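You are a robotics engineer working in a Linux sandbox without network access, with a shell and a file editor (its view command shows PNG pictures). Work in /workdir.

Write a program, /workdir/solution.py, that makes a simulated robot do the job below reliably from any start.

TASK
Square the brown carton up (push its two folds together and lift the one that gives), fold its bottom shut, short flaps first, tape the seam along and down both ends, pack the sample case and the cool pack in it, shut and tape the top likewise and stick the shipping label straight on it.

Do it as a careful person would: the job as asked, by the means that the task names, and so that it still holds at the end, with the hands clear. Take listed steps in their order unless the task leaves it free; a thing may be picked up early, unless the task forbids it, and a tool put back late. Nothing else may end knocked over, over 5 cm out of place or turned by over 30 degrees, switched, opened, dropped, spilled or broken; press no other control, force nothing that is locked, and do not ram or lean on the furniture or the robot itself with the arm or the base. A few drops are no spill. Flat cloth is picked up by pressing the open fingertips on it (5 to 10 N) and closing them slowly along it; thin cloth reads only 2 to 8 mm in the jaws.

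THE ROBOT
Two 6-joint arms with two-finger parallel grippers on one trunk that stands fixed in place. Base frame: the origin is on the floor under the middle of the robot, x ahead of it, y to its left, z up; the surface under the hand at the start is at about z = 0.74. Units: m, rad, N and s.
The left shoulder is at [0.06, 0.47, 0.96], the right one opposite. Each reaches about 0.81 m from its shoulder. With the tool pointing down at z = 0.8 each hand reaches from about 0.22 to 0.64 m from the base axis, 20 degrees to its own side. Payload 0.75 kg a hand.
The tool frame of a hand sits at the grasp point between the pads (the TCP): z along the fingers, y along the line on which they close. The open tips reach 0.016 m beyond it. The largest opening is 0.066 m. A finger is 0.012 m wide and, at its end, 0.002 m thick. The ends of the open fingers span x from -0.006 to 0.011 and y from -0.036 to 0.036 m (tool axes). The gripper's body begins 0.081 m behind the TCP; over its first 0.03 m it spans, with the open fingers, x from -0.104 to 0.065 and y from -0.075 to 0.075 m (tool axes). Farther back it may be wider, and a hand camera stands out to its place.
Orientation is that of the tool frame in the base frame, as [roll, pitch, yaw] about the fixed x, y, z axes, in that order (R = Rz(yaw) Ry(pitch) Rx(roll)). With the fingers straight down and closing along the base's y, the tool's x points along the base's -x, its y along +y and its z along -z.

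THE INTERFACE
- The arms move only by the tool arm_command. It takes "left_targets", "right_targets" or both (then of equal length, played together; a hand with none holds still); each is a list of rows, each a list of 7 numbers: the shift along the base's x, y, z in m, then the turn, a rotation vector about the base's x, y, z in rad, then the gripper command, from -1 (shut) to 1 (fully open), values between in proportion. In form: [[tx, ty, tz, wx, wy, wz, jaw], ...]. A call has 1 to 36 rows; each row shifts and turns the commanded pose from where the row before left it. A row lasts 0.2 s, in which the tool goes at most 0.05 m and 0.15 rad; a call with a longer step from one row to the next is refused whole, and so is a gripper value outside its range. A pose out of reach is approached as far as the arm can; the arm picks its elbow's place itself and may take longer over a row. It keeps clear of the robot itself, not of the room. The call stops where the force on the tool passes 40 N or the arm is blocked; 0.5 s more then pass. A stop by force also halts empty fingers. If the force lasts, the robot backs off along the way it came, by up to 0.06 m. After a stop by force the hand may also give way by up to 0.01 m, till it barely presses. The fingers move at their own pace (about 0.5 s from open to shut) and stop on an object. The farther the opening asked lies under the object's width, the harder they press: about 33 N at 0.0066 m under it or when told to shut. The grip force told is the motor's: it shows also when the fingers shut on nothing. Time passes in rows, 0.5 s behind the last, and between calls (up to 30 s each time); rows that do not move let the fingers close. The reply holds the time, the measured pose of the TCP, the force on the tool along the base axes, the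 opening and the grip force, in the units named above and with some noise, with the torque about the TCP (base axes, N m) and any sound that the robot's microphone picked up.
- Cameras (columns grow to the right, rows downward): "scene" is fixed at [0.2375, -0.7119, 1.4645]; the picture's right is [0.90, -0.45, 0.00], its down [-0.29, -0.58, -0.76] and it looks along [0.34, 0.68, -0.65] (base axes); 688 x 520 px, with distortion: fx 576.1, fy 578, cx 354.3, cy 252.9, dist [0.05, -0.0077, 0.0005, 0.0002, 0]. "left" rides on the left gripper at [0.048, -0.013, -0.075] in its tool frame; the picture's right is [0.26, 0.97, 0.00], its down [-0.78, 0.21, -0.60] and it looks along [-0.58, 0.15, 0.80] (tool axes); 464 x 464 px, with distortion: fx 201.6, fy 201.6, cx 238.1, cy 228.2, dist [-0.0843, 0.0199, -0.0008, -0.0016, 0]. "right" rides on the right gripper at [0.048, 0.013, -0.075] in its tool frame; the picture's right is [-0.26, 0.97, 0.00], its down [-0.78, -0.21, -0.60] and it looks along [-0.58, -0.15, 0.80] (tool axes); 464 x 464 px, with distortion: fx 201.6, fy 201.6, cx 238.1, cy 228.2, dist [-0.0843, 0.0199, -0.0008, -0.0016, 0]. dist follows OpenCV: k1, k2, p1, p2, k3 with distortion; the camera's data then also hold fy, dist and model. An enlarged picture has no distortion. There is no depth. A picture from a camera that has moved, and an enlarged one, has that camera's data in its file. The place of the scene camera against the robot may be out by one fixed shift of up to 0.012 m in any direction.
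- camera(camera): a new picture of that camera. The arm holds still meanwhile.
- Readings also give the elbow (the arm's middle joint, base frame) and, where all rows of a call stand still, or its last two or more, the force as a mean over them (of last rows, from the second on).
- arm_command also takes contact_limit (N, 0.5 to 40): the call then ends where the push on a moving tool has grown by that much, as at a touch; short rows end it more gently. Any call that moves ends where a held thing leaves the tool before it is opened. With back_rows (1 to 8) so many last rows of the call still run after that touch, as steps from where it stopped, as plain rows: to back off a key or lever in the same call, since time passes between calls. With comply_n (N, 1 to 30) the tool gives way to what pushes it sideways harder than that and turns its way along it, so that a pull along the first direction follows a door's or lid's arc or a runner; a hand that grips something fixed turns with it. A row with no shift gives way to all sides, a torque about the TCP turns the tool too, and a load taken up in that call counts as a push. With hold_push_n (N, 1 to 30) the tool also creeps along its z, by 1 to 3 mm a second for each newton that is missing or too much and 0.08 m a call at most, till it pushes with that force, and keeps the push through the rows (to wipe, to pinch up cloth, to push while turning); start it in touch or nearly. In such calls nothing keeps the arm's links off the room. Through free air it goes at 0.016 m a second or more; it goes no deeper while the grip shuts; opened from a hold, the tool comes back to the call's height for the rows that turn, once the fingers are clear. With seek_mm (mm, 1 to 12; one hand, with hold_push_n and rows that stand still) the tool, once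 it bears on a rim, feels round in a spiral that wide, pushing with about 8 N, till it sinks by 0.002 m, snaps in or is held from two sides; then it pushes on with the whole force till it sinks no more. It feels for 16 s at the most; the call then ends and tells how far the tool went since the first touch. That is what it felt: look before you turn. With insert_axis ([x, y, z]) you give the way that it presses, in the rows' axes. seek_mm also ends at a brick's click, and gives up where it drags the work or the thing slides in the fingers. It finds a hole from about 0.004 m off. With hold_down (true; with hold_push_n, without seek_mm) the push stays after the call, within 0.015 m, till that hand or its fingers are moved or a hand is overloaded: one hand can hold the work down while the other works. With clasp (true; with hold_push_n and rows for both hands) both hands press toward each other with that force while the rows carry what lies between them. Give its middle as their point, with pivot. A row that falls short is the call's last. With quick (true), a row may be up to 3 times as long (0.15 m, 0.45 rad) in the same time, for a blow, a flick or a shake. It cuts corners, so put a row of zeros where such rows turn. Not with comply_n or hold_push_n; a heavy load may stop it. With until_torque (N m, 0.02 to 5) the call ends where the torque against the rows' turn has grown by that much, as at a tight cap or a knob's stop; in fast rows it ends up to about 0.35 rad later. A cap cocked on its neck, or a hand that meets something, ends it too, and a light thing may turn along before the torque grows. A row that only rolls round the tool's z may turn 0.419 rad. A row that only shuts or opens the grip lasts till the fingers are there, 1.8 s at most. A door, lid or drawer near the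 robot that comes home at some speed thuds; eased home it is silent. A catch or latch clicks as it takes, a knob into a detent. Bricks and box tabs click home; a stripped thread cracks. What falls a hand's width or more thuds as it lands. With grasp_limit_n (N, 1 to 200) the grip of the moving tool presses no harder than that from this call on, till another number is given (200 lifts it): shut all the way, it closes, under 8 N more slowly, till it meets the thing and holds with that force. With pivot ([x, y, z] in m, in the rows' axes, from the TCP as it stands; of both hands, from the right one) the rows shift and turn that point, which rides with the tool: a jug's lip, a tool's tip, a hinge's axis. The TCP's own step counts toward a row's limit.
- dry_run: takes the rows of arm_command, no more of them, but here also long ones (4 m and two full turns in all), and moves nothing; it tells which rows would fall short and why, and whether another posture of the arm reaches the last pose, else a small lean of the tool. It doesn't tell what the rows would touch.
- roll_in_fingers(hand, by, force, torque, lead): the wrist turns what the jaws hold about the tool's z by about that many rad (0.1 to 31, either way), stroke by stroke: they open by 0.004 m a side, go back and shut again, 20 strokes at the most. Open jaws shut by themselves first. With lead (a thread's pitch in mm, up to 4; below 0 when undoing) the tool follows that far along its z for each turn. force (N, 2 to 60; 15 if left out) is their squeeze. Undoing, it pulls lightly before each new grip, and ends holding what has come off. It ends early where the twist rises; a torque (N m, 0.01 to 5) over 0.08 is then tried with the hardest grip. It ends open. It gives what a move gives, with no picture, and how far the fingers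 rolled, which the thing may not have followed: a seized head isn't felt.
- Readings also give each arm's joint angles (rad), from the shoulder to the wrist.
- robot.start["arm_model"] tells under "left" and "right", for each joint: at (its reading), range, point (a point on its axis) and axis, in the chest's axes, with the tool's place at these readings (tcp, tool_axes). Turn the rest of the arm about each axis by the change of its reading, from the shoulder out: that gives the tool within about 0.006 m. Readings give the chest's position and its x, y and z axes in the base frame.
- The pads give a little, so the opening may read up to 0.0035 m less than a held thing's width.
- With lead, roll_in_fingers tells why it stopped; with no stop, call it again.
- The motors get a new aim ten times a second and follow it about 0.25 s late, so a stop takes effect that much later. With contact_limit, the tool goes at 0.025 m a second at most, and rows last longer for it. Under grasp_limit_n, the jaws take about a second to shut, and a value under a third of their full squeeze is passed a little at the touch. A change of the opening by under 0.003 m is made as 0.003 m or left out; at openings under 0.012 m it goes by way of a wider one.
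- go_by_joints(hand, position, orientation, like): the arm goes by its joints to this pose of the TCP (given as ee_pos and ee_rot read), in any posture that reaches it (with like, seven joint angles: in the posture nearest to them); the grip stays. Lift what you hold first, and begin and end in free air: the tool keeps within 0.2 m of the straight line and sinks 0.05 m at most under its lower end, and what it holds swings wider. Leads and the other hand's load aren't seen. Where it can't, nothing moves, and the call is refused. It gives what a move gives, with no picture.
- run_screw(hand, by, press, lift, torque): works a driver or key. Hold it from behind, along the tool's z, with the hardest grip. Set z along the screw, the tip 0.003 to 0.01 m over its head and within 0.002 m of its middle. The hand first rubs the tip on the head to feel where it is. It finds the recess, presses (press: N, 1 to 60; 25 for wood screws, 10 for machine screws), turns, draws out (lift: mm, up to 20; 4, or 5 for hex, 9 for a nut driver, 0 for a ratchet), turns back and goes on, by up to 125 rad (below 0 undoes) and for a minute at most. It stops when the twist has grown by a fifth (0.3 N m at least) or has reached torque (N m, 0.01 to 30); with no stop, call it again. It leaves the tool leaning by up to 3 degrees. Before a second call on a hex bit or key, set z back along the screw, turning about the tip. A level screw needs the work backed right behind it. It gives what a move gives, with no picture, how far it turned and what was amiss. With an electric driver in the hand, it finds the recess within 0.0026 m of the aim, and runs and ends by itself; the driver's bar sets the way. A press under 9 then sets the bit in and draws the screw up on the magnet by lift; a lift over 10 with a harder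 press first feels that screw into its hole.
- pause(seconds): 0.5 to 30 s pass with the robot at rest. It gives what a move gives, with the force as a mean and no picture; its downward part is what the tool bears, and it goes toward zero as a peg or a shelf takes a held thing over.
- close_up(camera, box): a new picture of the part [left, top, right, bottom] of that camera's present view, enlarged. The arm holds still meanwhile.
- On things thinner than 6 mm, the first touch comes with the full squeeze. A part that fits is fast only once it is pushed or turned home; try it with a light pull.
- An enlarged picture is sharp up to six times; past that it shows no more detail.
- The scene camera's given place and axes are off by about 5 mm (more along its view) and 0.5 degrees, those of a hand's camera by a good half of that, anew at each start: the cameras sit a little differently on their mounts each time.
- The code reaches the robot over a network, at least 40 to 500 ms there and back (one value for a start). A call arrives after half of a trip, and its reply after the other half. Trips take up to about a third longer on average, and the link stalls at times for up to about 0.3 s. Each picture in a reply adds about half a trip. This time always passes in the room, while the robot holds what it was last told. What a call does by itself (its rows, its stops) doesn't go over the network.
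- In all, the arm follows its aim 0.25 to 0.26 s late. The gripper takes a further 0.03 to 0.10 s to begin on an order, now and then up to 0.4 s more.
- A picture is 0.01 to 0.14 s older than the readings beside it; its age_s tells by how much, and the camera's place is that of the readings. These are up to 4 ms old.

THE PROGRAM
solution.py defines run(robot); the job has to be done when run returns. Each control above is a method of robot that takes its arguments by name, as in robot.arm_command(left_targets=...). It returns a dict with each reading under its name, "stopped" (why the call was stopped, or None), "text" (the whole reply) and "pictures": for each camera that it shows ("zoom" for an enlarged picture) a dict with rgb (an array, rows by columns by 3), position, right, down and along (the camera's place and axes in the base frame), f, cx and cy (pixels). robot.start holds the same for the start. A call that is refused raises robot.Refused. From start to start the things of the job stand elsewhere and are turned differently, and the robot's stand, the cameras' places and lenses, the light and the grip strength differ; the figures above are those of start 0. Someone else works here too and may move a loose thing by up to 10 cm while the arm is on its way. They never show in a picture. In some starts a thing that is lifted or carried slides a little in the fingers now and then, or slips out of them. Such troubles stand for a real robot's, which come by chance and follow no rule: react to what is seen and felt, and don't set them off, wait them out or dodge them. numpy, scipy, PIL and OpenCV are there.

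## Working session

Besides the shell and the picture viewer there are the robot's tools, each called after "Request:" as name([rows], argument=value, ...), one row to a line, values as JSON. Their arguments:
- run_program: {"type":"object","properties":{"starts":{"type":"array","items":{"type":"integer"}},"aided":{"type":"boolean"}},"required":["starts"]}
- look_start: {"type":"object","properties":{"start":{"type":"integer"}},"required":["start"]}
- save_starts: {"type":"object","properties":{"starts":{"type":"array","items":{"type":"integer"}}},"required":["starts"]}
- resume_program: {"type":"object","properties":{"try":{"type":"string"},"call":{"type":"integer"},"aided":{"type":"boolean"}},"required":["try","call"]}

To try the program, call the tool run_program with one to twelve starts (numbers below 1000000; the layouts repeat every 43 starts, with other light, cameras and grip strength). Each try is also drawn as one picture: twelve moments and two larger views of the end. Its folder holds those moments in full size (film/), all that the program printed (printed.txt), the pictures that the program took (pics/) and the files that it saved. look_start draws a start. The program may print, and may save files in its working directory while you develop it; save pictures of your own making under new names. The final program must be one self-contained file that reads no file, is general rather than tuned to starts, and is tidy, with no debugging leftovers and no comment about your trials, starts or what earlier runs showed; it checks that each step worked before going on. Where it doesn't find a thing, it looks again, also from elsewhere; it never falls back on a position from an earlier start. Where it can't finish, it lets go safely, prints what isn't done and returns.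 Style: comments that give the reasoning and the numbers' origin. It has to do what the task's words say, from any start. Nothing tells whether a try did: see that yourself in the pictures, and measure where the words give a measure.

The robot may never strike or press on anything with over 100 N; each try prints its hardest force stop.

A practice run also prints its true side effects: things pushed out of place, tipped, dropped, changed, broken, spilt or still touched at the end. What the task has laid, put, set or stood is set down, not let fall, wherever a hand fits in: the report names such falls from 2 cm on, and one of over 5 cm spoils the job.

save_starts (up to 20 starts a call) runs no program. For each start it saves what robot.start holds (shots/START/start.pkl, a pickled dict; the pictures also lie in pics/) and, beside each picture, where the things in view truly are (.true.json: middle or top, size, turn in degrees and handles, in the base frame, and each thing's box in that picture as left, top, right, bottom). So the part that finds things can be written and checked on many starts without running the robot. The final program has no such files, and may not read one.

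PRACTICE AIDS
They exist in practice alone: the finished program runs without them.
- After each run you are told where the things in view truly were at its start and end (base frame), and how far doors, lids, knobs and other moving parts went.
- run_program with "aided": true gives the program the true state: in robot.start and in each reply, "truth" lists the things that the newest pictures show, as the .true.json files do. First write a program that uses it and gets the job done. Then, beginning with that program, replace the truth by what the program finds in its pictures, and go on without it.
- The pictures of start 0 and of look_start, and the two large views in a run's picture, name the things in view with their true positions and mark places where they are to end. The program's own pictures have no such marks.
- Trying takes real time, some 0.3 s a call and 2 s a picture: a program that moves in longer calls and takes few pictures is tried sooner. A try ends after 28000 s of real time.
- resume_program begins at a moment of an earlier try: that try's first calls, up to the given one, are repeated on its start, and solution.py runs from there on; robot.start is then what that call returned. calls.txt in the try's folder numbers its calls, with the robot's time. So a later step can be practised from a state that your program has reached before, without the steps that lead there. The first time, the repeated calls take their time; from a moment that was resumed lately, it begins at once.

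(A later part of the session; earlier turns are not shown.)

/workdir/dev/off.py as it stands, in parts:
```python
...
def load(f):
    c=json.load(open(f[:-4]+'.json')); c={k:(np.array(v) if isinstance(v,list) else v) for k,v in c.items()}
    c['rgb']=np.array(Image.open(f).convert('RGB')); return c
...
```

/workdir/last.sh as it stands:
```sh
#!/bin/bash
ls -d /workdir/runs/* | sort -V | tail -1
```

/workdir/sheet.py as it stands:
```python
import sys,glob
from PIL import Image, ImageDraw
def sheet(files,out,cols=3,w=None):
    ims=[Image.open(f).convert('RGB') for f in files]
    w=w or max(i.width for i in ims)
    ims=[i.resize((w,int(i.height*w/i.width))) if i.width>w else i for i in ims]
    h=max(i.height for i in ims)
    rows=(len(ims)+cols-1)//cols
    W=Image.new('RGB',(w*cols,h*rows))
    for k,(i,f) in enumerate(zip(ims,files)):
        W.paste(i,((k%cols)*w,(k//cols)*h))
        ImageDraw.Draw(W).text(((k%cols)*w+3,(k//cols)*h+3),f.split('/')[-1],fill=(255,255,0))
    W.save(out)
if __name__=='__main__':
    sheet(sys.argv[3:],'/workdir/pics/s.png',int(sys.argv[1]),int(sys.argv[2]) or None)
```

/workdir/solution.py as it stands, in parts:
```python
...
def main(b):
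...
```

```bash
mkdir -p /workdir/src && cd /workdir && cat > src/10_math.py <<'EOF'
import re

import cv2
import numpy as np
from scipy.optimize import least_squares
from scipy.spatial.transform import Rotation

rad, deg = np.radians, np.degrees
HANDS = ('left', 'right')
TABLE = 0.74


class Trouble(Exception):
    """A step cannot be done or did not work."""


# ---------------------------------------------------------------- geometry

def V(*a):
    return np.array(a, float)


X, Y, Z = np.eye(3)
ZERO = V(0, 0, 0)


def norm(v):
    return float(np.linalg.norm(v))


def unit(v):
    return np.asarray(v, float) / np.linalg.norm(v)


def rot(v):
    return cv2.Rodrigues(np.asarray(v, float))[0]


def rotvec(R):
    return Rotation.from_matrix(R).as_rotvec()


def rx(a):
    return rot(a * X)


def ry(a):
    return rot(a * Y)


def rz(a):
    return rot(a * Z)


def wrap(a, period=2 * np.pi):
    return (a + period / 2) % period - period / 2


def frame(z, x=None, y=None):
    """Axes with the given z, and x (or y) as near to the given one as possible."""
    z = unit(z)
    if x is None:
        x = np.cross(y, z)
    x = unit(x - z * (x @ z))
    return np.column_stack([x, np.cross(z, x), z])


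class Pose:
    """A place and its axes. As a hand's target it also holds the jaw command (None: as before)
    and the force with which the hand is to push."""

    def __init__(self, p, R, jaw=None, push=ZERO):
        self.p, self.R, self.jaw, self.push = np.asarray(p, float), R, jaw, push

    def __matmul__(self, o):
        if isinstance(o, Pose):
            return Pose(self.p + self.R @ o.p, self.R @ o.R, o.jaw, self.R @ o.push)
        return self.p + np.asarray(o, float) @ self.R.T

    def inv(self):
        return Pose(-self.R.T @ self.p, self.R.T)

    def but(self, shift=ZERO, jaw=None, push=None):
        return Pose(self.p + shift, self.R, self.jaw if jaw is None else jaw, self.push if push is None else push)

    def toward(self, o, f):
        return Pose(self.p + f * (o.p - self.p), rot(f * rotvec(o.R @ self.R.T)) @ self.R, o.jaw,
                    self.push + f * (o.push - self.push))

    @property
    def yaw(self):
        return float(np.arctan2(self.R[1, 0], self.R[0, 0]))


def placed(x, y, z, yaw):
    return Pose(V(x, y, z), rz(yaw))


def jaw_for(width):
    return 2 * width / 0.066 - 1


EOF
cat > src/20_motion.py <<'EOF'
# ---------------------------------------------------------------- the arms

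# Link lengths as robot.start['arm_model'] gives them; with all joints at zero the arm points straight up.
UPPER, ELBOW_OFFSET, FOREARM, HAND = 0.3, 0.0595, 0.3, 0.1998
Q_LOW = V(-3.05, -1.81, 0.04, -3.05, -1.83, -3.05)
Q_HIGH = V(3.05, 1.22, 3.10, 3.05, 2.19, 3.05)
# How far each joint trails its aim: by friction (rad), by the hand's own weight (rad per m of lever)
# and under a load (rad per N m).
FRICTION = V(0.0025, 0.011, 0.009, 0.004, 0.0045, 0.004)
SAG = V(0, 0.037, 0.026, 0.06, 0, 0)
GIVE = V(0.015, 0.0042, 0.0042, 0.025, 0.008, 0.08)
TIP = 0.016
# Outermost points of the gripper's body in tool axes: finger rail, both camera mounts, wrist.
BODY = V(*[(x, s * y, z) for s in (-1, 1) for x, y, z in (
    (0.02, 0.075, -0.081), (-0.02, 0.075, -0.081), (0, 0.075, -0.111), (-0.104, 0.025, -0.081),
    (-0.104, 0.025, -0.13), (0.065, 0.025, -0.065), (0.065, 0.025, -0.11), (0.03, 0.035, -0.2), (-0.03, 0.035, -0.2))])


class Arm:
    """Kinematics of one arm, and what it was last told."""

    def __init__(self, name):
        self.name = name
        self.side = 1 if name == 'left' else -1
        self.shoulder = V(0.06, 0.47 * self.side, 0.96)
        self.sign = V(-self.side, 1, 1, -self.side, 1, -self.side)
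        self.goal = self.command = self.q = None
        self.drag = np.zeros(6)        # the way each joint last turned, -1 to 1
        self.load = (0.0, ZERO)        # weight held, and where in tool axes

    def chain(self, q):
        """The tool's pose, with a point and the axis of each joint."""
        a = q * self.sign
        R0 = rz(a[0])
        R2 = R0 @ ry(a[1] + a[2])
        R3 = R2 @ rz(a[3])
        R = R3 @ ry(a[4]) @ rz(a[5])
        elbow = self.shoulder + R0 @ ry(a[1]) @ V(ELBOW_OFFSET, 0, UPPER)
        wrist = elbow + FOREARM * R2[:, 2]
        points = V(self.shoulder, self.shoulder, elbow, wrist, wrist, wrist)
        axes = V(Z, R0[:, 1], R0[:, 1], R2[:, 2], R3[:, 1], R[:, 2]) * self.sign[:, None]
        return Pose(wrist + HAND * R[:, 2], R), points, axes

    def stretch(self, pose):
        return norm(pose.p - HAND * pose.R[:, 2] - self.shoulder)

    def solve(self, pose, near=None):
        """Joint angles for a pose: those nearest to near, else with the wrist bent forward."""
        d = pose.p - HAND * pose.R[:, 2] - self.shoulder
        upper, offset = np.hypot(UPPER, ELBOW_OFFSET), np.arctan2(ELBOW_OFFSET, UPPER)
        bend = np.arccos(np.clip((d @ d - upper ** 2 - FOREARM ** 2) / (2 * upper * FOREARM), -1, 1))
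        lean = np.arctan2(np.hypot(d[0], d[1]), d[2]) - np.arctan2(FOREARM * np.sin(bend), upper + FOREARM * np.cos(bend))
        waist = np.arctan2(d[1], d[0])
        M = (rz(waist) @ ry(lean + bend)).T @ pose.R
        q = self.sign * V(waist, lean - offset, bend + offset, np.arctan2(M[1, 2], M[0, 2]),
                          np.arccos(np.clip(M[2, 2], -1, 1)), np.arctan2(M[2, 1], -M[2, 0]))
        if near is None:
            return q
        both = [near + wrap(c - near) for c in (q, q * V(1, 1, 1, 1, -1, 1) + V(0, 0, 0, np.pi, 0, np.pi))]
        return min(both, key=lambda c: norm(c - near))

    def follow(self, poses, q=None):
        """Joint angles along a path, and the least margin (rad) to a joint's end, to the stretched elbow
        and to the straight wrist, where the forearm would have to spin."""
        qs = []
        for pose in poses:
            q = self.solve(pose, q)
            qs.append(q)
        qs = np.array(qs)
        margin = min((qs - Q_LOW).min(), (Q_HIGH - qs).min(), qs[:, 2].min() - 0.45, np.abs(qs[:, 4]).min() - 0.15)
        return qs, margin

    def aim(self, q, drag, push):
        """The pose to command so that the soft joints come to rest at q while the tips push as asked."""
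        pose, points, axes = self.chain(q)

        def torque(at, force):
            return (np.cross(at - points, force) * axes).sum(1)

        weight, where = self.load
        return self.chain(q + FRICTION * drag - SAG * torque(points[4] + 0.08 * pose.R[:, 2], -Z)
                          + GIVE * (torque(pose @ (TIP * Z), push) + torque(pose @ where, weight * Z)))[0]


class Rig:
    """Moves the hands through absolute poses, given as the robot reads them."""

    def __init__(self, robot):
        self.robot, self.reply, self.halted = robot, robot.start, False
        self.arm = {h: Arm(h) for h in HANDS}
        for h, arm in self.arm.items():
            arm.q = self.joints(h)
            arm.command = arm.goal = self.read(h).but(jaw=1.0)

    def call(self, name, **args):
        reply = getattr(self.robot, name)(**args)
        if 'left_ee_pos' in reply:
            self.reply = reply
        return reply

    def read(self, h):
        return Pose(self.reply[h + '_ee_pos'], Rotation.from_euler('xyz', self.reply[h + '_ee_rot']).as_matrix())

    def joints(self, h):
        return np.delete(self.reply[h + '_joint angles'], 2)

    def force(self, h):
        return V(*self.reply[h + '_contact_force'])

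    def width(self, h):
        return self.reply[h + '_grip_width']

    def goal(self, h):
        return self.arm[h].goal

    def move(self, ways, step=0.03, turn=0.11, **options):
        """Each hand goes through its list of poses, the hands in step with each other. Tells if it ran through."""
        ways = {h: [w] if isinstance(w, Pose) else list(w) for h, w in ways.items()}
        paths = {h: [self.goal(h)] for h in ways}
        for i in range(max(map(len, ways.values()))):
            legs = {}
            for h, way in ways.items():
                a, b = paths[h][-1], way[min(i, len(way) - 1)]
                legs[h] = a, b if b.jaw is not None else b.but(jaw=a.jaw)
            rows = max(max(norm(b.p - a.p) / step, norm(rotvec(b.R @ a.R.T)) / turn, norm(b.push - a.push) / 3)
                       for a, b in legs.values())
            rows = max(1, int(np.ceil(rows - 1e-6)))
            for h, (a, b) in legs.items():
                paths[h] += [a.toward(b, k / rows) for k in range(1, rows + 1)]
        plans = {h: self.plan(self.arm[h], path[1:]) for h, path in paths.items()}
        count = len(next(iter(paths.values()))) - 1
        for first in range(1, count + 1, 36):
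            reply = self.call('arm_command', **options,
                              **{h + '_targets': [s[0] for s in plan[first:first + 36]] for h, plan in plans.items()})
            why = reply['stopped'] or ' '.join(l for l in reply['text'].split('\n') if 'out of reach' in l)
            row = re.search(r'row (\d+)', why)
            last = min(count, first + (int(row[1]) - 1 if row else 35))
            self.halted = why
            for h, plan in plans.items():
                arm = self.arm[h]
                _, arm.command, arm.goal, arm.q, arm.drag = plan[last]
                if why:
                    self.trim(h)
            if why:
                return False
        return True

    @staticmethod
    def plan(arm, path):
        q, drag, command = arm.q, arm.drag, arm.command
        plan = [(None, command, arm.goal, q, drag)]
        for pose in path:
            before, q = q, arm.solve(pose, q)
            drag = np.clip(drag + (q - before) / 0.004, -1, 1)
            aim = arm.aim(q, drag, pose.push)
            shift, turn = aim.p - command.p, rotvec(aim.R @ command.R.T)
            shift *= min(1, 0.0499 / (norm(shift) + 1e-9))
            turn *= min(1, 0.1499 / (norm(turn) + 1e-9))
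            command = Pose(command.p + shift, rot(turn) @ command.R)
            plan.append(([*map(float, shift), *map(float, turn), float(pose.jaw)], command, pose, q, drag))
        return plan

    def trim(self, *hands):
        """Take the hand as being just where it was meant to be. Rows are relative, so the moves that follow
        make up for whatever it was off by."""
        for h in hands:
            arm = self.arm[h]
            arm.goal = self.read(h).but(jaw=arm.goal.jaw, push=ZERO)
            arm.q = arm.solve(arm.goal, self.joints(h))
            arm.command = arm.aim(arm.q, arm.drag, ZERO)

    def settle(self, targets, within=0.0015, **options):
        """Move through free air, and correct what the readings show to be left over."""
        self.move(targets, **options)
        ends = {h: w if isinstance(w, Pose) else w[-1] for h, w in targets.items()}
        for _ in range(2):
            off = {h: end for h, end in ends.items() if norm(self.read(h).p - end.p) > within}
            if not off or self.halted:
                break
            self.trim(*off)
            self.move(off)

    def swing(self, targets):
        """Go by evenly turning joints to poses in free air, given with the joint angles to end in."""
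        qs = {h: (self.arm[h].q, q) for h, (_, q) in targets.items()}
        for h, (a, b) in list(qs.items()):
            if a[4] * b[4] < 0:
                self.flip(h, *targets[h])
                del qs[h]
        if qs:
            n = int(max(np.abs(b - a).max() for a, b in qs.values()) / 0.1) + 1
            self.move({h: [self.arm[h].chain(a + (b - a) * k / n)[0].but(jaw=targets[h][0].jaw) for k in range(1, n + 1)]
                       for h, (a, b) in qs.items()}, step=0.045, turn=0.14)

    def flip(self, h, pose, q):
        """Rows cannot take the wrist through its straight position; the robot's own joint move can."""
        self.call('go_by_joints', hand=h, position=pose.p.tolist(), like=np.insert(q, 2, 0).tolist(),
                  orientation=Rotation.from_matrix(pose.R).as_euler('xyz').tolist())
        arm = self.arm[h]
        arm.command, arm.goal, arm.drag = pose, pose.but(jaw=arm.goal.jaw), np.zeros(6)
        arm.q = arm.solve(pose, self.joints(h))

    def pause(self, seconds):
        self.call('pause', seconds=seconds)


EOF
cat > dev/debug.py <<'EOF'
import sys, pickle, copy, time
np.set_printoptions(precision=4, suppress=True, linewidth=200)
class DRig(Rig):
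    def __init__(s,robot):
        s.n=0; s.T={}; s.hist=[]; s.states={}; s.mem={}; s.scene=None
        super().__init__(robot); s.note(robot.start)
    def note(s,r):
        if r.get('truth'):
            s.fresh={t['name'].replace('brown carton ',''):t for t in r['truth']}; s.T.update(s.fresh)
    def snap(s): s.states[s.n]=pickle.dumps(dict(arm={h:{k:(('P',v.p,v.R,v.jaw,v.push) if isinstance(v,Pose) else v) for k,v in a.__dict__.items()} for h,a in s.arm.items()},n=s.n,mem=s.mem,scene=s.scene,T=s.T,reply={k:v for k,v in s.reply.items() if k!='pictures'}))
    def restore(s,run,n):
        s.states={k:v for k,v in pickle.load(open(f'/workdir/runs/{run}/states.pkl','rb')).items() if k<=n}
        d=pickle.loads(s.states[n]); s.n=d['n']; s.mem=d['mem']; s.scene=d['scene']; s.T={**d['T'],**s.T}; s.reply=d['reply']
        for h,a in d['arm'].items(): s.arm[h].__dict__.update({k:(Pose(*v[1:]) if isinstance(v,tuple) and isinstance(v[0],str) else v) for k,v in a.items()})
    def call(s,name,**k):
        s.snap(); r=super().call(name,**k); s.n+=1; s.note(r)
        s.hist.append((name,k,{a:b for a,b in r.items() if a!='pictures'}))
        why=(r.get('stopped') or '')+' '.join(l for l in r['text'].split('\n') if 'out of reach' in l)
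        if why and 'as was asked' not in why: print('  STOP',s.n,why[:200])
        return r
    def pic(s,cam='scene'): return s.call('camera',camera=cam)['pictures'][cam]
    def zoom(s,cam,box): return s.call('close_up',camera=cam,box=[int(b) for b in box])['pictures']['zoom']
    def zoom_at(s,p,half=0.2):
        if s.scene is None: s.scene={k:v for k,v in (s.robot.start['pictures'].get('scene') or s.pic()).items() if k!='rgb'}
        c=s.scene; d=np.asarray(p)-c['position']; z=d@c['along']
        u=c['cx']+c['f']*(d@c['right'])/z; v=c['cy']+c['f']*(d@c['down'])/z; w=half*c['f']/z
        return s.zoom('scene',[max(0,u-w*1.33),max(0,v-w),min(688,u+w*1.33),min(520,v+w)])
    def show(s,tag='',hands=HANDS):
        o='[%d t%.0f] %s'%(s.n,s.reply['t'],tag)
        for h in hands:
            r=s.read(h); g=s.goal(h)
            o+=' |%s p%s e%s F%s w%.0f'%(h[0],np.round(r.p*1e3).astype(int),np.round((r.p-g.p)*1e3).astype(int),np.round(s.force(h)).astype(int),1e3*s.width(h))
        extra=[l[:150] for l in s.reply['text'].split('\n') if not l.startswith(('left','right','chest','t:','stop'))]
        print(re.sub(r' +',' ',o).replace('[ ','['),*extra)
    def carton(s):
        o='    '; c=s.fresh.get('brown carton')
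        if c: o+='C%s y%d t%s '%(c['centre'],c['yaw'],c['tilt'])
        for k,t in sorted(s.fresh.items()):
            if 'now' in t and abs(t['now'])>=1 and k not in ('right wall','left wall'): o+=''.join(w[0] for w in k.split()[:2])+':%d '%(t['now'] if k!='back wall' else 180-t['now'])
        print(o)
def run(robot):
    sys.stdout=open('log.txt','w',buffering=1)
    b=DRig(robot)
    try: main(b)
    finally:
        b.snap(); pickle.dump(b.hist,open('hist.pkl','wb')); pickle.dump(b.states,open('states.pkl','wb'))
EOF
cat > mk.sh <<'EOF'
#!/bin/bash
cd /workdir; cat src/[1-8]*.py dev/debug.py "$@" > solution.py; python3 -m py_compile solution.py
EOF
python3 - <<'EOF'
exec(open('/workdir/src/10_math.py').read()); exec(open('/workdir/src/20_motion.py').read())
import pickle,time
H=pickle.load(open('/workdir/runs/010_start24/hist.pkl','rb')); E=[]
for n,k,r,c in H:
    if 'left_ee_pos' not in r: continue
    for h in HANDS:
        a=Arm(h); q=np.delete(r[h+'_joint angles'],2); P=a.chain(q)[0]; R=Rotation.from_euler('xyz',r[h+'_ee_rot']).as_matrix()
        E.append([norm(P.p-r[h+'_ee_pos']),norm(rotvec(P.R@R.T)),norm(a.solve(P,q+.1)-q)])
print(np.max(E,0),np.mean(E,0)); t=time.time()
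for i in range(1000): a.solve(P,q)
print(time.time()-t)
for s in (0,3,7,24,30):
    st=pickle.load(open(f'/workdir/shots/{s}/start.pkl','rb'))
    print([ (round(norm(Arm(h).chain(np.delete(st[h+'_joint angles'],2))[0].p-st[h+'_ee_pos']),4)) for h in HANDS], st['chest position'])
EOF
```

```text
[8.44259855e-04 4.33590041e-03 6.07674828e-14] [4.22473681e-04 1.95314093e-03 1.50279059e-15]
0.09194612503051758
[0.0004, 0.0004] [-0.0, -0.0001, 0.9602]
[0.0005, 0.0004] [-0.0001, -0.0002, 0.96]
[0.0003, 0.0007] [0.0002, -0.0, 0.9601]
[0.0006, 0.0008] [-0.0001, -0.0, 0.9601]
[0.0002, 0.0002] [0.0, -0.0, 0.9599]
```

```bash
cd /workdir && ls && cat mk.sh res.sh && cat src/10_math.py
```

```text
__pycache__
dev
last.sh
mk.sh
pics
res.sh
runs
sheet.py
shots
solution.py
src
start0
#!/bin/bash
cd /workdir; cat src/[1-8]*.py dev/debug.py "$@" > solution.py; python3 -m py_compile solution.py
#!/bin/bash
cd /workdir; L=$(./last.sh); echo $L $(date +%T); cat $L/log.txt; tail -n 8 $L/printed.txt | grep -v '^$'; python3 sheet.py ${1:-3} ${2:-450} $(ls $L/pics/*.png | grep -v /000_) 2>/dev/null
import re

import cv2
import numpy as np
from scipy.optimize import least_squares
from scipy.spatial.transform import Rotation

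rad, deg = np.radians, np.degrees
HANDS = ('left', 'right')
TABLE = 0.74


class Trouble(Exception):
    """A step cannot be done or did not work."""


# ---------------------------------------------------------------- geometry

def V(*a):
    return np.array(a, float)


X, Y, Z = np.eye(3)
ZERO = V(0, 0, 0)


def norm(v):
    return float(np.linalg.norm(v))


def unit(v):
    return np.asarray(v, float) / np.linalg.norm(v)


def rot(v):
    return cv2.Rodrigues(np.asarray(v, float))[0]


def rotvec(R):
    return Rotation.from_matrix(R).as_rotvec()


def rx(a):
    return rot(a * X)


def ry(a):
    return rot(a * Y)


def rz(a):
    return rot(a * Z)


def wrap(a, period=2 * np.pi):
    return (a + period / 2) % period - period / 2


def frame(z, x=None, y=None):
    """Axes with the given z, and x (or y) as near to the given one as possible."""
    z = unit(z)
    if x is None:
        x = np.cross(y, z)
    x = unit(x - z * (x @ z))
    return np.column_stack([x, np.cross(z, x), z])


class Pose:
    """A place and its axes. As a hand's target it also holds the jaw command (None: as before)
    and the force with which the hand is to push."""

    def __init__(self, p, R, jaw=None, push=ZERO):
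        self.p, self.R, self.jaw, self.push = np.asarray(p, float), R, jaw, push

    def __matmul__(self, o):
        if isinstance(o, Pose):
            return Pose(self.p + self.R @ o.p, self.R @ o.R, o.jaw, self.R @ o.push)
        return self.p + np.asarray(o, float) @ self.R.T

    def inv(self):
        return Pose(-self.R.T @ self.p, self.R.T)

    def but(self, shift=ZERO, jaw=None, push=None):
        return Pose(self.p + shift, self.R, self.jaw if jaw is None else jaw, self.push if push is None else push)

    def toward(self, o, f):
        return Pose(self.p + f * (o.p - self.p), rot(f * rotvec(o.R @ self.R.T)) @ self.R, o.jaw,
                    self.push + f * (o.push - self.push))

    @property
    def yaw(self):
        return float(np.arctan2(self.R[1, 0], self.R[0, 0]))


def placed(x, y, z, yaw):
    return Pose(V(x, y, z), rz(yaw))


def jaw_for(width):
    return 2 * width / 0.066 - 1
```

```bash
cd /workdir && cat src/20_motion.py && cat dev/debug.py
```

```text
# ---------------------------------------------------------------- the arms

# Link lengths as robot.start['arm_model'] gives them; with all joints at zero the arm points straight up.
UPPER, ELBOW_OFFSET, FOREARM, HAND = 0.3, 0.0595, 0.3, 0.1998
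Q_LOW = V(-3.05, -1.81, 0.04, -3.05, -1.83, -3.05)
Q_HIGH = V(3.05, 1.22, 3.10, 3.05, 2.19, 3.05)
# How far each joint trails its aim: by friction (rad), by the hand's own weight (rad per m of lever)
# and under a load (rad per N m).
FRICTION = V(0.0025, 0.011, 0.009, 0.004, 0.0045, 0.004)
SAG = V(0, 0.037, 0.026, 0.06, 0, 0)
GIVE = V(0.015, 0.0042, 0.0042, 0.025, 0.008, 0.08)
TIP = 0.016
# Outermost points of the gripper's body in tool axes: finger rail, both camera mounts, wrist.
BODY = V(*[(x, s * y, z) for s in (-1, 1) for x, y, z in (
    (0.02, 0.075, -0.081), (-0.02, 0.075, -0.081), (0, 0.075, -0.111), (-0.104, 0.025, -0.081),
    (-0.104, 0.025, -0.13), (0.065, 0.025, -0.065), (0.065, 0.025, -0.11), (0.03, 0.035, -0.2), (-0.03, 0.035, -0.2))])


class Arm:
    """Kinematics of one arm, and what it was last told."""

    def __init__(self, name):
        self.name = name
        self.side = 1 if name == 'left' else -1
        self.shoulder = V(0.06, 0.47 * self.side, 0.96)
        self.sign = V(-self.side, 1, 1, -self.side, 1, -self.side)
        self.goal = self.command = self.q = None
        self.drag = np.zeros(6)        # the way each joint last turned, -1 to 1
        self.load = (0.0, ZERO)        # weight held, and where in tool axes

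    def chain(self, q):
        """The tool's pose, with a point and the axis of each joint."""
        a = q * self.sign
        R0 = rz(a[0])
        R2 = R0 @ ry(a[1] + a[2])
        R3 = R2 @ rz(a[3])
        R = R3 @ ry(a[4]) @ rz(a[5])
        elbow = self.shoulder + R0 @ ry(a[1]) @ V(ELBOW_OFFSET, 0, UPPER)
        wrist = elbow + FOREARM * R2[:, 2]
        points = V(self.shoulder, self.shoulder, elbow, wrist, wrist, wrist)
        axes = V(Z, R0[:, 1], R0[:, 1], R2[:, 2], R3[:, 1], R[:, 2]) * self.sign[:, None]
        return Pose(wrist + HAND * R[:, 2], R), points, axes

    def stretch(self, pose):
        return norm(pose.p - HAND * pose.R[:, 2] - self.shoulder)

    def solve(self, pose, near=None):
        """Joint angles for a pose: those nearest to near, else with the wrist bent forward."""
        d = pose.p - HAND * pose.R[:, 2] - self.shoulder
        upper, offset = np.hypot(UPPER, ELBOW_OFFSET), np.arctan2(ELBOW_OFFSET, UPPER)
        bend = np.arccos(np.clip((d @ d - upper ** 2 - FOREARM ** 2) / (2 * upper * FOREARM), -1, 1))
        lean = np.arctan2(np.hypot(d[0], d[1]), d[2]) - np.arctan2(FOREARM * np.sin(bend), upper + FOREARM * np.cos(bend))
        waist = np.arctan2(d[1], d[0])
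        M = (rz(waist) @ ry(lean + bend)).T @ pose.R
        q = self.sign * V(waist, lean - offset, bend + offset, np.arctan2(M[1, 2], M[0, 2]),
                          np.arccos(np.clip(M[2, 2], -1, 1)), np.arctan2(M[2, 1], -M[2, 0]))
        if near is None:
            return q
        both = [near + wrap(c - near) for c in (q, q * V(1, 1, 1, 1, -1, 1) + V(0, 0, 0, np.pi, 0, np.pi))]
        return min(both, key=lambda c: norm(c - near))

    def follow(self, poses, q=None):
        """Joint angles along a path, and the least margin (rad) to a joint's end, to the stretched elbow
        and to the straight wrist, where the forearm would have to spin."""
        qs = []
        for pose in poses:
            q = self.solve(pose, q)
            qs.append(q)
        qs = np.array(qs)
        margin = min((qs - Q_LOW).min(), (Q_HIGH - qs).min(), qs[:, 2].min() - 0.45, np.abs(qs[:, 4]).min() - 0.15)
        return qs, margin

    def aim(self, q, drag, push):
        """The pose to command so that the soft joints come to rest at q while the tips push as asked."""
        pose, points, axes = self.chain(q)

        def torque(at, force):
            return (np.cross(at - points, force) * axes).sum(1)

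        weight, where = self.load
        return self.chain(q + FRICTION * drag - SAG * torque(points[4] + 0.08 * pose.R[:, 2], -Z)
                          + GIVE * (torque(pose @ (TIP * Z), push) + torque(pose @ where, weight * Z)))[0]


class Rig:
    """Moves the hands through absolute poses, given as the robot reads them."""

    def __init__(self, robot):
        self.robot, self.reply, self.halted = robot, robot.start, False
        self.arm = {h: Arm(h) for h in HANDS}
        for h, arm in self.arm.items():
            arm.q = self.joints(h)
            arm.command = arm.goal = self.read(h).but(jaw=1.0)

    def call(self, name, **args):
        reply = getattr(self.robot, name)(**args)
        if 'left_ee_pos' in reply:
            self.reply = reply
        return reply

    def read(self, h):
        return Pose(self.reply[h + '_ee_pos'], Rotation.from_euler('xyz', self.reply[h + '_ee_rot']).as_matrix())

    def joints(self, h):
        return np.delete(self.reply[h + '_joint angles'], 2)

    def force(self, h):
        return V(*self.reply[h + '_contact_force'])

    def width(self, h):
        return self.reply[h + '_grip_width']

    def goal(self, h):
        return self.arm[h].goal

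    def move(self, ways, step=0.03, turn=0.11, **options):
        """Each hand goes through its list of poses, the hands in step with each other. Tells if it ran through."""
        ways = {h: [w] if isinstance(w, Pose) else list(w) for h, w in ways.items()}
        paths = {h: [self.goal(h)] for h in ways}
        for i in range(max(map(len, ways.values()))):
            legs = {}
            for h, way in ways.items():
                a, b = paths[h][-1], way[min(i, len(way) - 1)]
                legs[h] = a, b if b.jaw is not None else b.but(jaw=a.jaw)
            rows = max(max(norm(b.p - a.p) / step, norm(rotvec(b.R @ a.R.T)) / turn, norm(b.push - a.push) / 3)
                       for a, b in legs.values())
            rows = max(1, int(np.ceil(rows - 1e-6)))
            for h, (a, b) in legs.items():
                paths[h] += [a.toward(b, k / rows) for k in range(1, rows + 1)]
        plans = {h: self.plan(self.arm[h], path[1:]) for h, path in paths.items()}
        count = len(next(iter(paths.values()))) - 1
        for first in range(1, count + 1, 36):
            reply = self.call('arm_command', **options,
                              **{h + '_targets': [s[0] for s in plan[first:first + 36]] for h, plan in plans.items()})
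            why = reply['stopped'] or ' '.join(l for l in reply['text'].split('\n') if 'out of reach' in l)
            row = re.search(r'row (\d+)', why)
            last = min(count, first + (int(row[1]) - 1 if row else 35))
            self.halted = why
            for h, plan in plans.items():
                arm = self.arm[h]
                _, arm.command, arm.goal, arm.q, arm.drag = plan[last]
                if why:
                    self.trim(h)
            if why:
                return False
        return True

    @staticmethod
    def plan(arm, path):
        q, drag, command = arm.q, arm.drag, arm.command
        plan = [(None, command, arm.goal, q, drag)]
        for pose in path:
            before, q = q, arm.solve(pose, q)
            drag = np.clip(drag + (q - before) / 0.004, -1, 1)
            aim = arm.aim(q, drag, pose.push)
            shift, turn = aim.p - command.p, rotvec(aim.R @ command.R.T)
            shift *= min(1, 0.0499 / (norm(shift) + 1e-9))
            turn *= min(1, 0.1499 / (norm(turn) + 1e-9))
            command = Pose(command.p + shift, rot(turn) @ command.R)
            plan.append(([*map(float, shift), *map(float, turn), float(pose.jaw)], command, pose, q, drag))
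        return plan

    def trim(self, *hands):
        """Take the hand as being just where it was meant to be. Rows are relative, so the moves that follow
        make up for whatever it was off by."""
        for h in hands:
            arm = self.arm[h]
            arm.goal = self.read(h).but(jaw=arm.goal.jaw, push=ZERO)
            arm.q = arm.solve(arm.goal, self.joints(h))
            arm.command = arm.aim(arm.q, arm.drag, ZERO)

    def settle(self, targets, within=0.0015, **options):
        """Move through free air, and correct what the readings show to be left over."""
        self.move(targets, **options)
        ends = {h: w if isinstance(w, Pose) else w[-1] for h, w in targets.items()}
        for _ in range(2):
            off = {h: end for h, end in ends.items() if norm(self.read(h).p - end.p) > within}
            if not off or self.halted:
                break
            self.trim(*off)
            self.move(off)

    def swing(self, targets):
        """Go by evenly turning joints to poses in free air, given with the joint angles to end in."""
        qs = {h: (self.arm[h].q, q) for h, (_, q) in targets.items()}
        for h, (a, b) in list(qs.items()):
            if a[4] * b[4] < 0:
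                self.flip(h, *targets[h])
                del qs[h]
        if qs:
            n = int(max(np.abs(b - a).max() for a, b in qs.values()) / 0.1) + 1
            self.move({h: [self.arm[h].chain(a + (b - a) * k / n)[0].but(jaw=targets[h][0].jaw) for k in range(1, n + 1)]
                       for h, (a, b) in qs.items()}, step=0.045, turn=0.14)

    def flip(self, h, pose, q):
        """Rows cannot take the wrist through its straight position; the robot's own joint move can."""
        self.call('go_by_joints', hand=h, position=pose.p.tolist(), like=np.insert(q, 2, 0).tolist(),
                  orientation=Rotation.from_matrix(pose.R).as_euler('xyz').tolist())
        arm = self.arm[h]
        arm.command, arm.goal, arm.drag = pose, pose.but(jaw=arm.goal.jaw), np.zeros(6)
        arm.q = arm.solve(pose, self.joints(h))

    def pause(self, seconds):
        self.call('pause', seconds=seconds)


import sys, pickle, copy, time
np.set_printoptions(precision=4, suppress=True, linewidth=200)
class DRig(Rig):
    def __init__(s,robot):
        s.n=0; s.T={}; s.hist=[]; s.states={}; s.mem={}; s.scene=None
        super().__init__(robot); s.note(robot.start)
    def note(s,r):
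        if r.get('truth'):
            s.fresh={t['name'].replace('brown carton ',''):t for t in r['truth']}; s.T.update(s.fresh)
    def snap(s): s.states[s.n]=pickle.dumps(dict(arm={h:{k:(('P',v.p,v.R,v.jaw,v.push) if isinstance(v,Pose) else v) for k,v in a.__dict__.items()} for h,a in s.arm.items()},n=s.n,mem=s.mem,scene=s.scene,T=s.T,reply={k:v for k,v in s.reply.items() if k!='pictures'}))
    def restore(s,run,n):
        s.states={k:v for k,v in pickle.load(open(f'/workdir/runs/{run}/states.pkl','rb')).items() if k<=n}
        d=pickle.loads(s.states[n]); s.n=d['n']; s.mem=d['mem']; s.scene=d['scene']; s.T={**d['T'],**s.T}; s.reply=d['reply']
        for h,a in d['arm'].items(): s.arm[h].__dict__.update({k:(Pose(*v[1:]) if isinstance(v,tuple) and isinstance(v[0],str) else v) for k,v in a.items()})
    def call(s,name,**k):
        s.snap(); r=super().call(name,**k); s.n+=1; s.note(r)
        s.hist.append((name,k,{a:b for a,b in r.items() if a!='pictures'}))
        why=(r.get('stopped') or '')+' '.join(l for l in r['text'].split('\n') if 'out of reach' in l)
        if why and 'as was asked' not in why: print('  STOP',s.n,why[:200])
        return r
    def pic(s,cam='scene'): return s.call('camera',camera=cam)['pictures'][cam]
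    def zoom(s,cam,box): return s.call('close_up',camera=cam,box=[int(b) for b in box])['pictures']['zoom']
    def zoom_at(s,p,half=0.2):
        if s.scene is None: s.scene={k:v for k,v in (s.robot.start['pictures'].get('scene') or s.pic()).items() if k!='rgb'}
        c=s.scene; d=np.asarray(p)-c['position']; z=d@c['along']
        u=c['cx']+c['f']*(d@c['right'])/z; v=c['cy']+c['f']*(d@c['down'])/z; w=half*c['f']/z
        return s.zoom('scene',[max(0,u-w*1.33),max(0,v-w),min(688,u+w*1.33),min(520,v+w)])
    def show(s,tag='',hands=HANDS):
        o='[%d t%.0f] %s'%(s.n,s.reply['t'],tag)
        for h in hands:
            r=s.read(h); g=s.goal(h)
            o+=' |%s p%s e%s F%s w%.0f'%(h[0],np.round(r.p*1e3).astype(int),np.round((r.p-g.p)*1e3).astype(int),np.round(s.force(h)).astype(int),1e3*s.width(h))
        extra=[l[:150] for l in s.reply['text'].split('\n') if not l.startswith(('left','right','chest','t:','stop'))]
        print(re.sub(r' +',' ',o).replace('[ ','['),*extra)
    def carton(s):
        o='    '; c=s.fresh.get('brown carton')
        if c: o+='C%s y%d t%s '%(c['centre'],c['yaw'],c['tilt'])
        for k,t in sorted(s.fresh.items()):
            if 'now' in t and abs(t['now'])>=1 and k not in ('right wall','left wall'): o+=''.join(w[0] for w in k.split()[:2])+':%d '%(t['now'] if k!='back wall' else 180-t['now'])
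        print(o)
def run(robot):
    sys.stdout=open('log.txt','w',buffering=1)
    b=DRig(robot)
    try: main(b)
    finally:
        b.snap(); pickle.dump(b.hist,open('hist.pkl','wb')); pickle.dump(b.states,open('states.pkl','wb'))
```

```bash
cd /workdir && cat dev/e7.py dev/e8.py; cat dev/vis.py; ls dev runs shots | head -120
```

```text
def main(b):
    C=V(.367,-.028,TABLE); Rc=rz(rad(-90))
    P=lambda x,y,z: C+Rc@V(x,y,z)
    def L(x,z,t,F=(0,0)):
        t=rad(t); R=Rc@frame([np.sin(t),0,-np.cos(t)],y=[0,1,0]); return (P(x,0,z)-0.016*R[:,2],R,-1,Rc@V(F[0],0,F[1]))
    def Rr(x,z,F=(0,0),t=22):
        t=rad(t); R=Rc@frame([-np.sin(t),0,-np.cos(t)],x=[0,-1,0]); return (P(x,0,z)-0.016*R[:,2]-.033*(Rc@V(np.cos(t),0,-np.sin(t))),R,1,Rc@V(F[0],0,F[1]))
    def loc(h,w): return Rc.T@(b.pose(h)[0]-w[0])
    b.joints('left',*L(-.125,.2,20)[:2]); b.joints('right',*Rr(.27,.2)[:2])
    b.move(left=L(-.118,.02,20),right=Rr(.265,.02)); b.show('over')
    b.move(left=L(-.118,-.02,20),contact_limit=4); zl=loc('left',L(0,0,20))[2]
    b.move(right=Rr(.265,-.02),contact_limit=4); zr=loc('right',Rr(0,0))[2]; b.show('down'); print(zl,zr)
    b.move(right=[Rr(.265,zr+.02),Rr(.26,zr+.009)],step=.005); b.show('up')
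    b.move(right=Rr(.228,zr+.009),step=.005); b.show('in'); b.carton()
    xc=loc('right',Rr(0,0))[0]; xl=loc('left',L(0,0,20))[0]; print(xl,xc,loc('right',Rr(0,zr)))
    W=.145
    def at(th,f,dx=0,down=0):
        th=rad(th); d=unit([.21+W*np.cos(th),W*np.sin(th)])
        return Rr(xc-W+W*np.cos(th)+dx,zr+.004+W*np.sin(th),-f*d-down*V(np.cos(th),np.sin(th)))
    b.move(left=L(xl,zl,20,(6,0)),right=at(2,8)); b.show('squeeze')
    b.move(left=L(xl,zl,20,(13,0)),right=at(10,15),step=.005); b.show('10'); b.carton()
    b.move(left=[L(xl,zl,20,(11,0)),L(xl,zl,20,(4,0))],right=[at(20,13),at(40,5,0,2)],step=.01); b.show('40'); b.carton()
    b.move(left=[L(xl+.02*k,zl+.005+.001*k,20+4*k,(2,0)) for k in range(1,6)],right=[at(40+8*k,2,.02*k,4) for k in range(1,6)],step=.01); b.show('80'); b.zoom_at(P(.1,0,.05)); b.carton()
    b.move(left=[L(xl+.08,zl+.02,40),L(-.06,.2,30),L(-.3,.25,20)]); b.show('left off'); b.carton()
    for ths in ([90,100],[110,120],[130,135]):
        b.move(right=[at(t,0,.1,4) for t in ths],step=0.01); b.show(str(ths[-1])); b.zoom_at(P(.1,0,.05)); b.carton()
    b.move(right=[at(t,0,.1,0) for t in (120,105,90,80,70)]+[Rr(.3,.25)],step=0.01); b.show('back'); b.zoom_at(P(.1,0,.05)); b.carton()
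    for i in range(1): b.call('pause',seconds=5); b.carton()
def main(b):
    b.restore('017_start24',11)
    C=V(.367,-.028,TABLE); Rc=rz(rad(-90))
    P=lambda x,y,z: C+Rc@V(x,y,z)
    def L(x,z,t,F=(0,0)):
        t=rad(t); R=Rc@frame([np.sin(t),0,-np.cos(t)],y=[0,1,0]); return (P(x,0,z)-0.016*R[:,2],R,-1,Rc@V(F[0],0,F[1]))
    def Rr(x,z,F=(0,0),t=22):
        t=rad(t); R=Rc@frame([-np.sin(t),0,-np.cos(t)],x=[0,-1,0]); return (P(x,0,z)-0.016*R[:,2]-.033*(Rc@V(np.cos(t),0,-np.sin(t))),R,1,Rc@V(F[0],0,F[1]))
    def loc(h,w): return Rc.T@(b.pose(h)[0]-w[0])
    x,_,z=loc('right',Rr(0,0)); xl,_,zl=loc('left',L(0,0,40)); W=.145
    b.move(left=L(xl+.022,.016,54,(3,0)),right=Rr(x,z-.002,(-2,-6)),step=.005); b.show('96'); b.carton(); b.zoom_at(P(.1,0,.05))
    x,_,z=loc('right',Rr(0,0)); t0=rad(180-b.T['back wall']['now']+b.T['brown carton']['tilt']*-1)
    def at(th,down=0):
        th=rad(th); return Rr(x+W*(np.cos(th)-np.cos(t0)),z-.002+W*(np.sin(th)-np.sin(t0)),(-2,-down*np.sin(th)))
    b.move(left=[L(xl-.02,.016,54),L(-.12,.12,45),L(-.3,.25,20)],right=[at(100,8),at(105,8)],step=.01); b.show('left off'); b.carton()
    for ths in ([110,120],[130,140],[150,160]):
        b.move(right=[at(t,5) for t in ths],step=0.01); b.show(str(ths[-1])); b.zoom_at(P(.1,0,.05)); b.carton()
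    b.call('pause',seconds=8); b.carton()
    for ths in ([150,140],[130,120],[110,100],[90,80]):
        b.move(right=[(at(t)[0]+V(0,0,.003),)+at(t)[1:3] for t in ths],step=0.01); b.show(str(ths[-1])); b.carton()
    b.move(right=[Rr(.3,.15),Rr(.3,.25)],step=0.01); b.show('back'); b.zoom_at(P(.1,0,.05)); b.carton()
    for i in range(1): b.call('pause',seconds=15); b.carton()
def project(c,P):
    d=np.asarray(P,float)-c['position']; z=d@np.asarray(c['along'])
    x=(d@np.asarray(c['right']))/z; y=(d@np.asarray(c['down']))/z
    if 'dist' in c:
        k1,k2,p1,p2,k3=c['dist']; r2=x*x+y*y; g=1+r2*(k1+r2*(k2+r2*k3))
        x,y=x*g+2*p1*x*y+p2*(r2+2*x*x),y*g+p1*(r2+2*y*y)+2*p2*x*y
    return np.stack([c['cx']+c['f']*x,c['cy']+c.get('fy',c['f'])*y],-1)
def rays(c,uv):
    uv=np.asarray(uv,float); x0=(uv[...,0]-c['cx'])/c['f']; y0=(uv[...,1]-c['cy'])/c.get('fy',c['f']); x,y=x0,y0
    if 'dist' in c:
        k1,k2,p1,p2,k3=c['dist']
        for _ in range(12):
            r2=x*x+y*y; g=1+r2*(k1+r2*(k2+r2*k3))
            x,y=(x0-2*p1*x*y-p2*(r2+2*x*x))/g,(y0-p1*(r2+2*y*y)-2*p2*x*y)/g
    return x[...,None]*np.asarray(c['right'])+y[...,None]*np.asarray(c['down'])+np.asarray(c['along'])
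def on_level(c,uv,z):
    d=rays(c,uv); return np.asarray(c['position'])+d*((z-c['position'][2])/d[...,2])[...,None]
def ortho(c,O,ex,ey,w,h,res):
    """picture of plane: col along ex, row along ey, centred on O"""
    a,b=np.meshgrid((np.arange(w)-w/2)*res,(np.arange(h)-h/2)*res)
    uv=project(c,np.asarray(O)+a[...,None]*ex+b[...,None]*ey).astype(np.float32)
    return cv2.remap(c['rgb'],uv[...,0],uv[...,1],cv2.INTER_LINEAR)
dev:
base.py
bot.py
debug.py
e1.py
e2.py
e3.py
e4.py
e5.py
e6.py
e7.py
e8.py
fit1.py
fit2.py
fit3.py
off.py
reach.py
vis.py

runs:
002_start1
005_start0
006_start0
007_start1
008_start24
009_start24
010_start24
011_start24
012_start24
013_start24
014_start24
015_start24
016_start24
017_start24
018_start24
019_start24
020_start24
021_start24
022_start24

shots:
0
1
10
11
12
13
14
15
16
17
18
19
2
20
21
22
23
24
25
26
27
28
29
3
30
31
32
33
34
35
36
37
38
39
4
40
41
42
43
44
45
5
6
7
8
9
```

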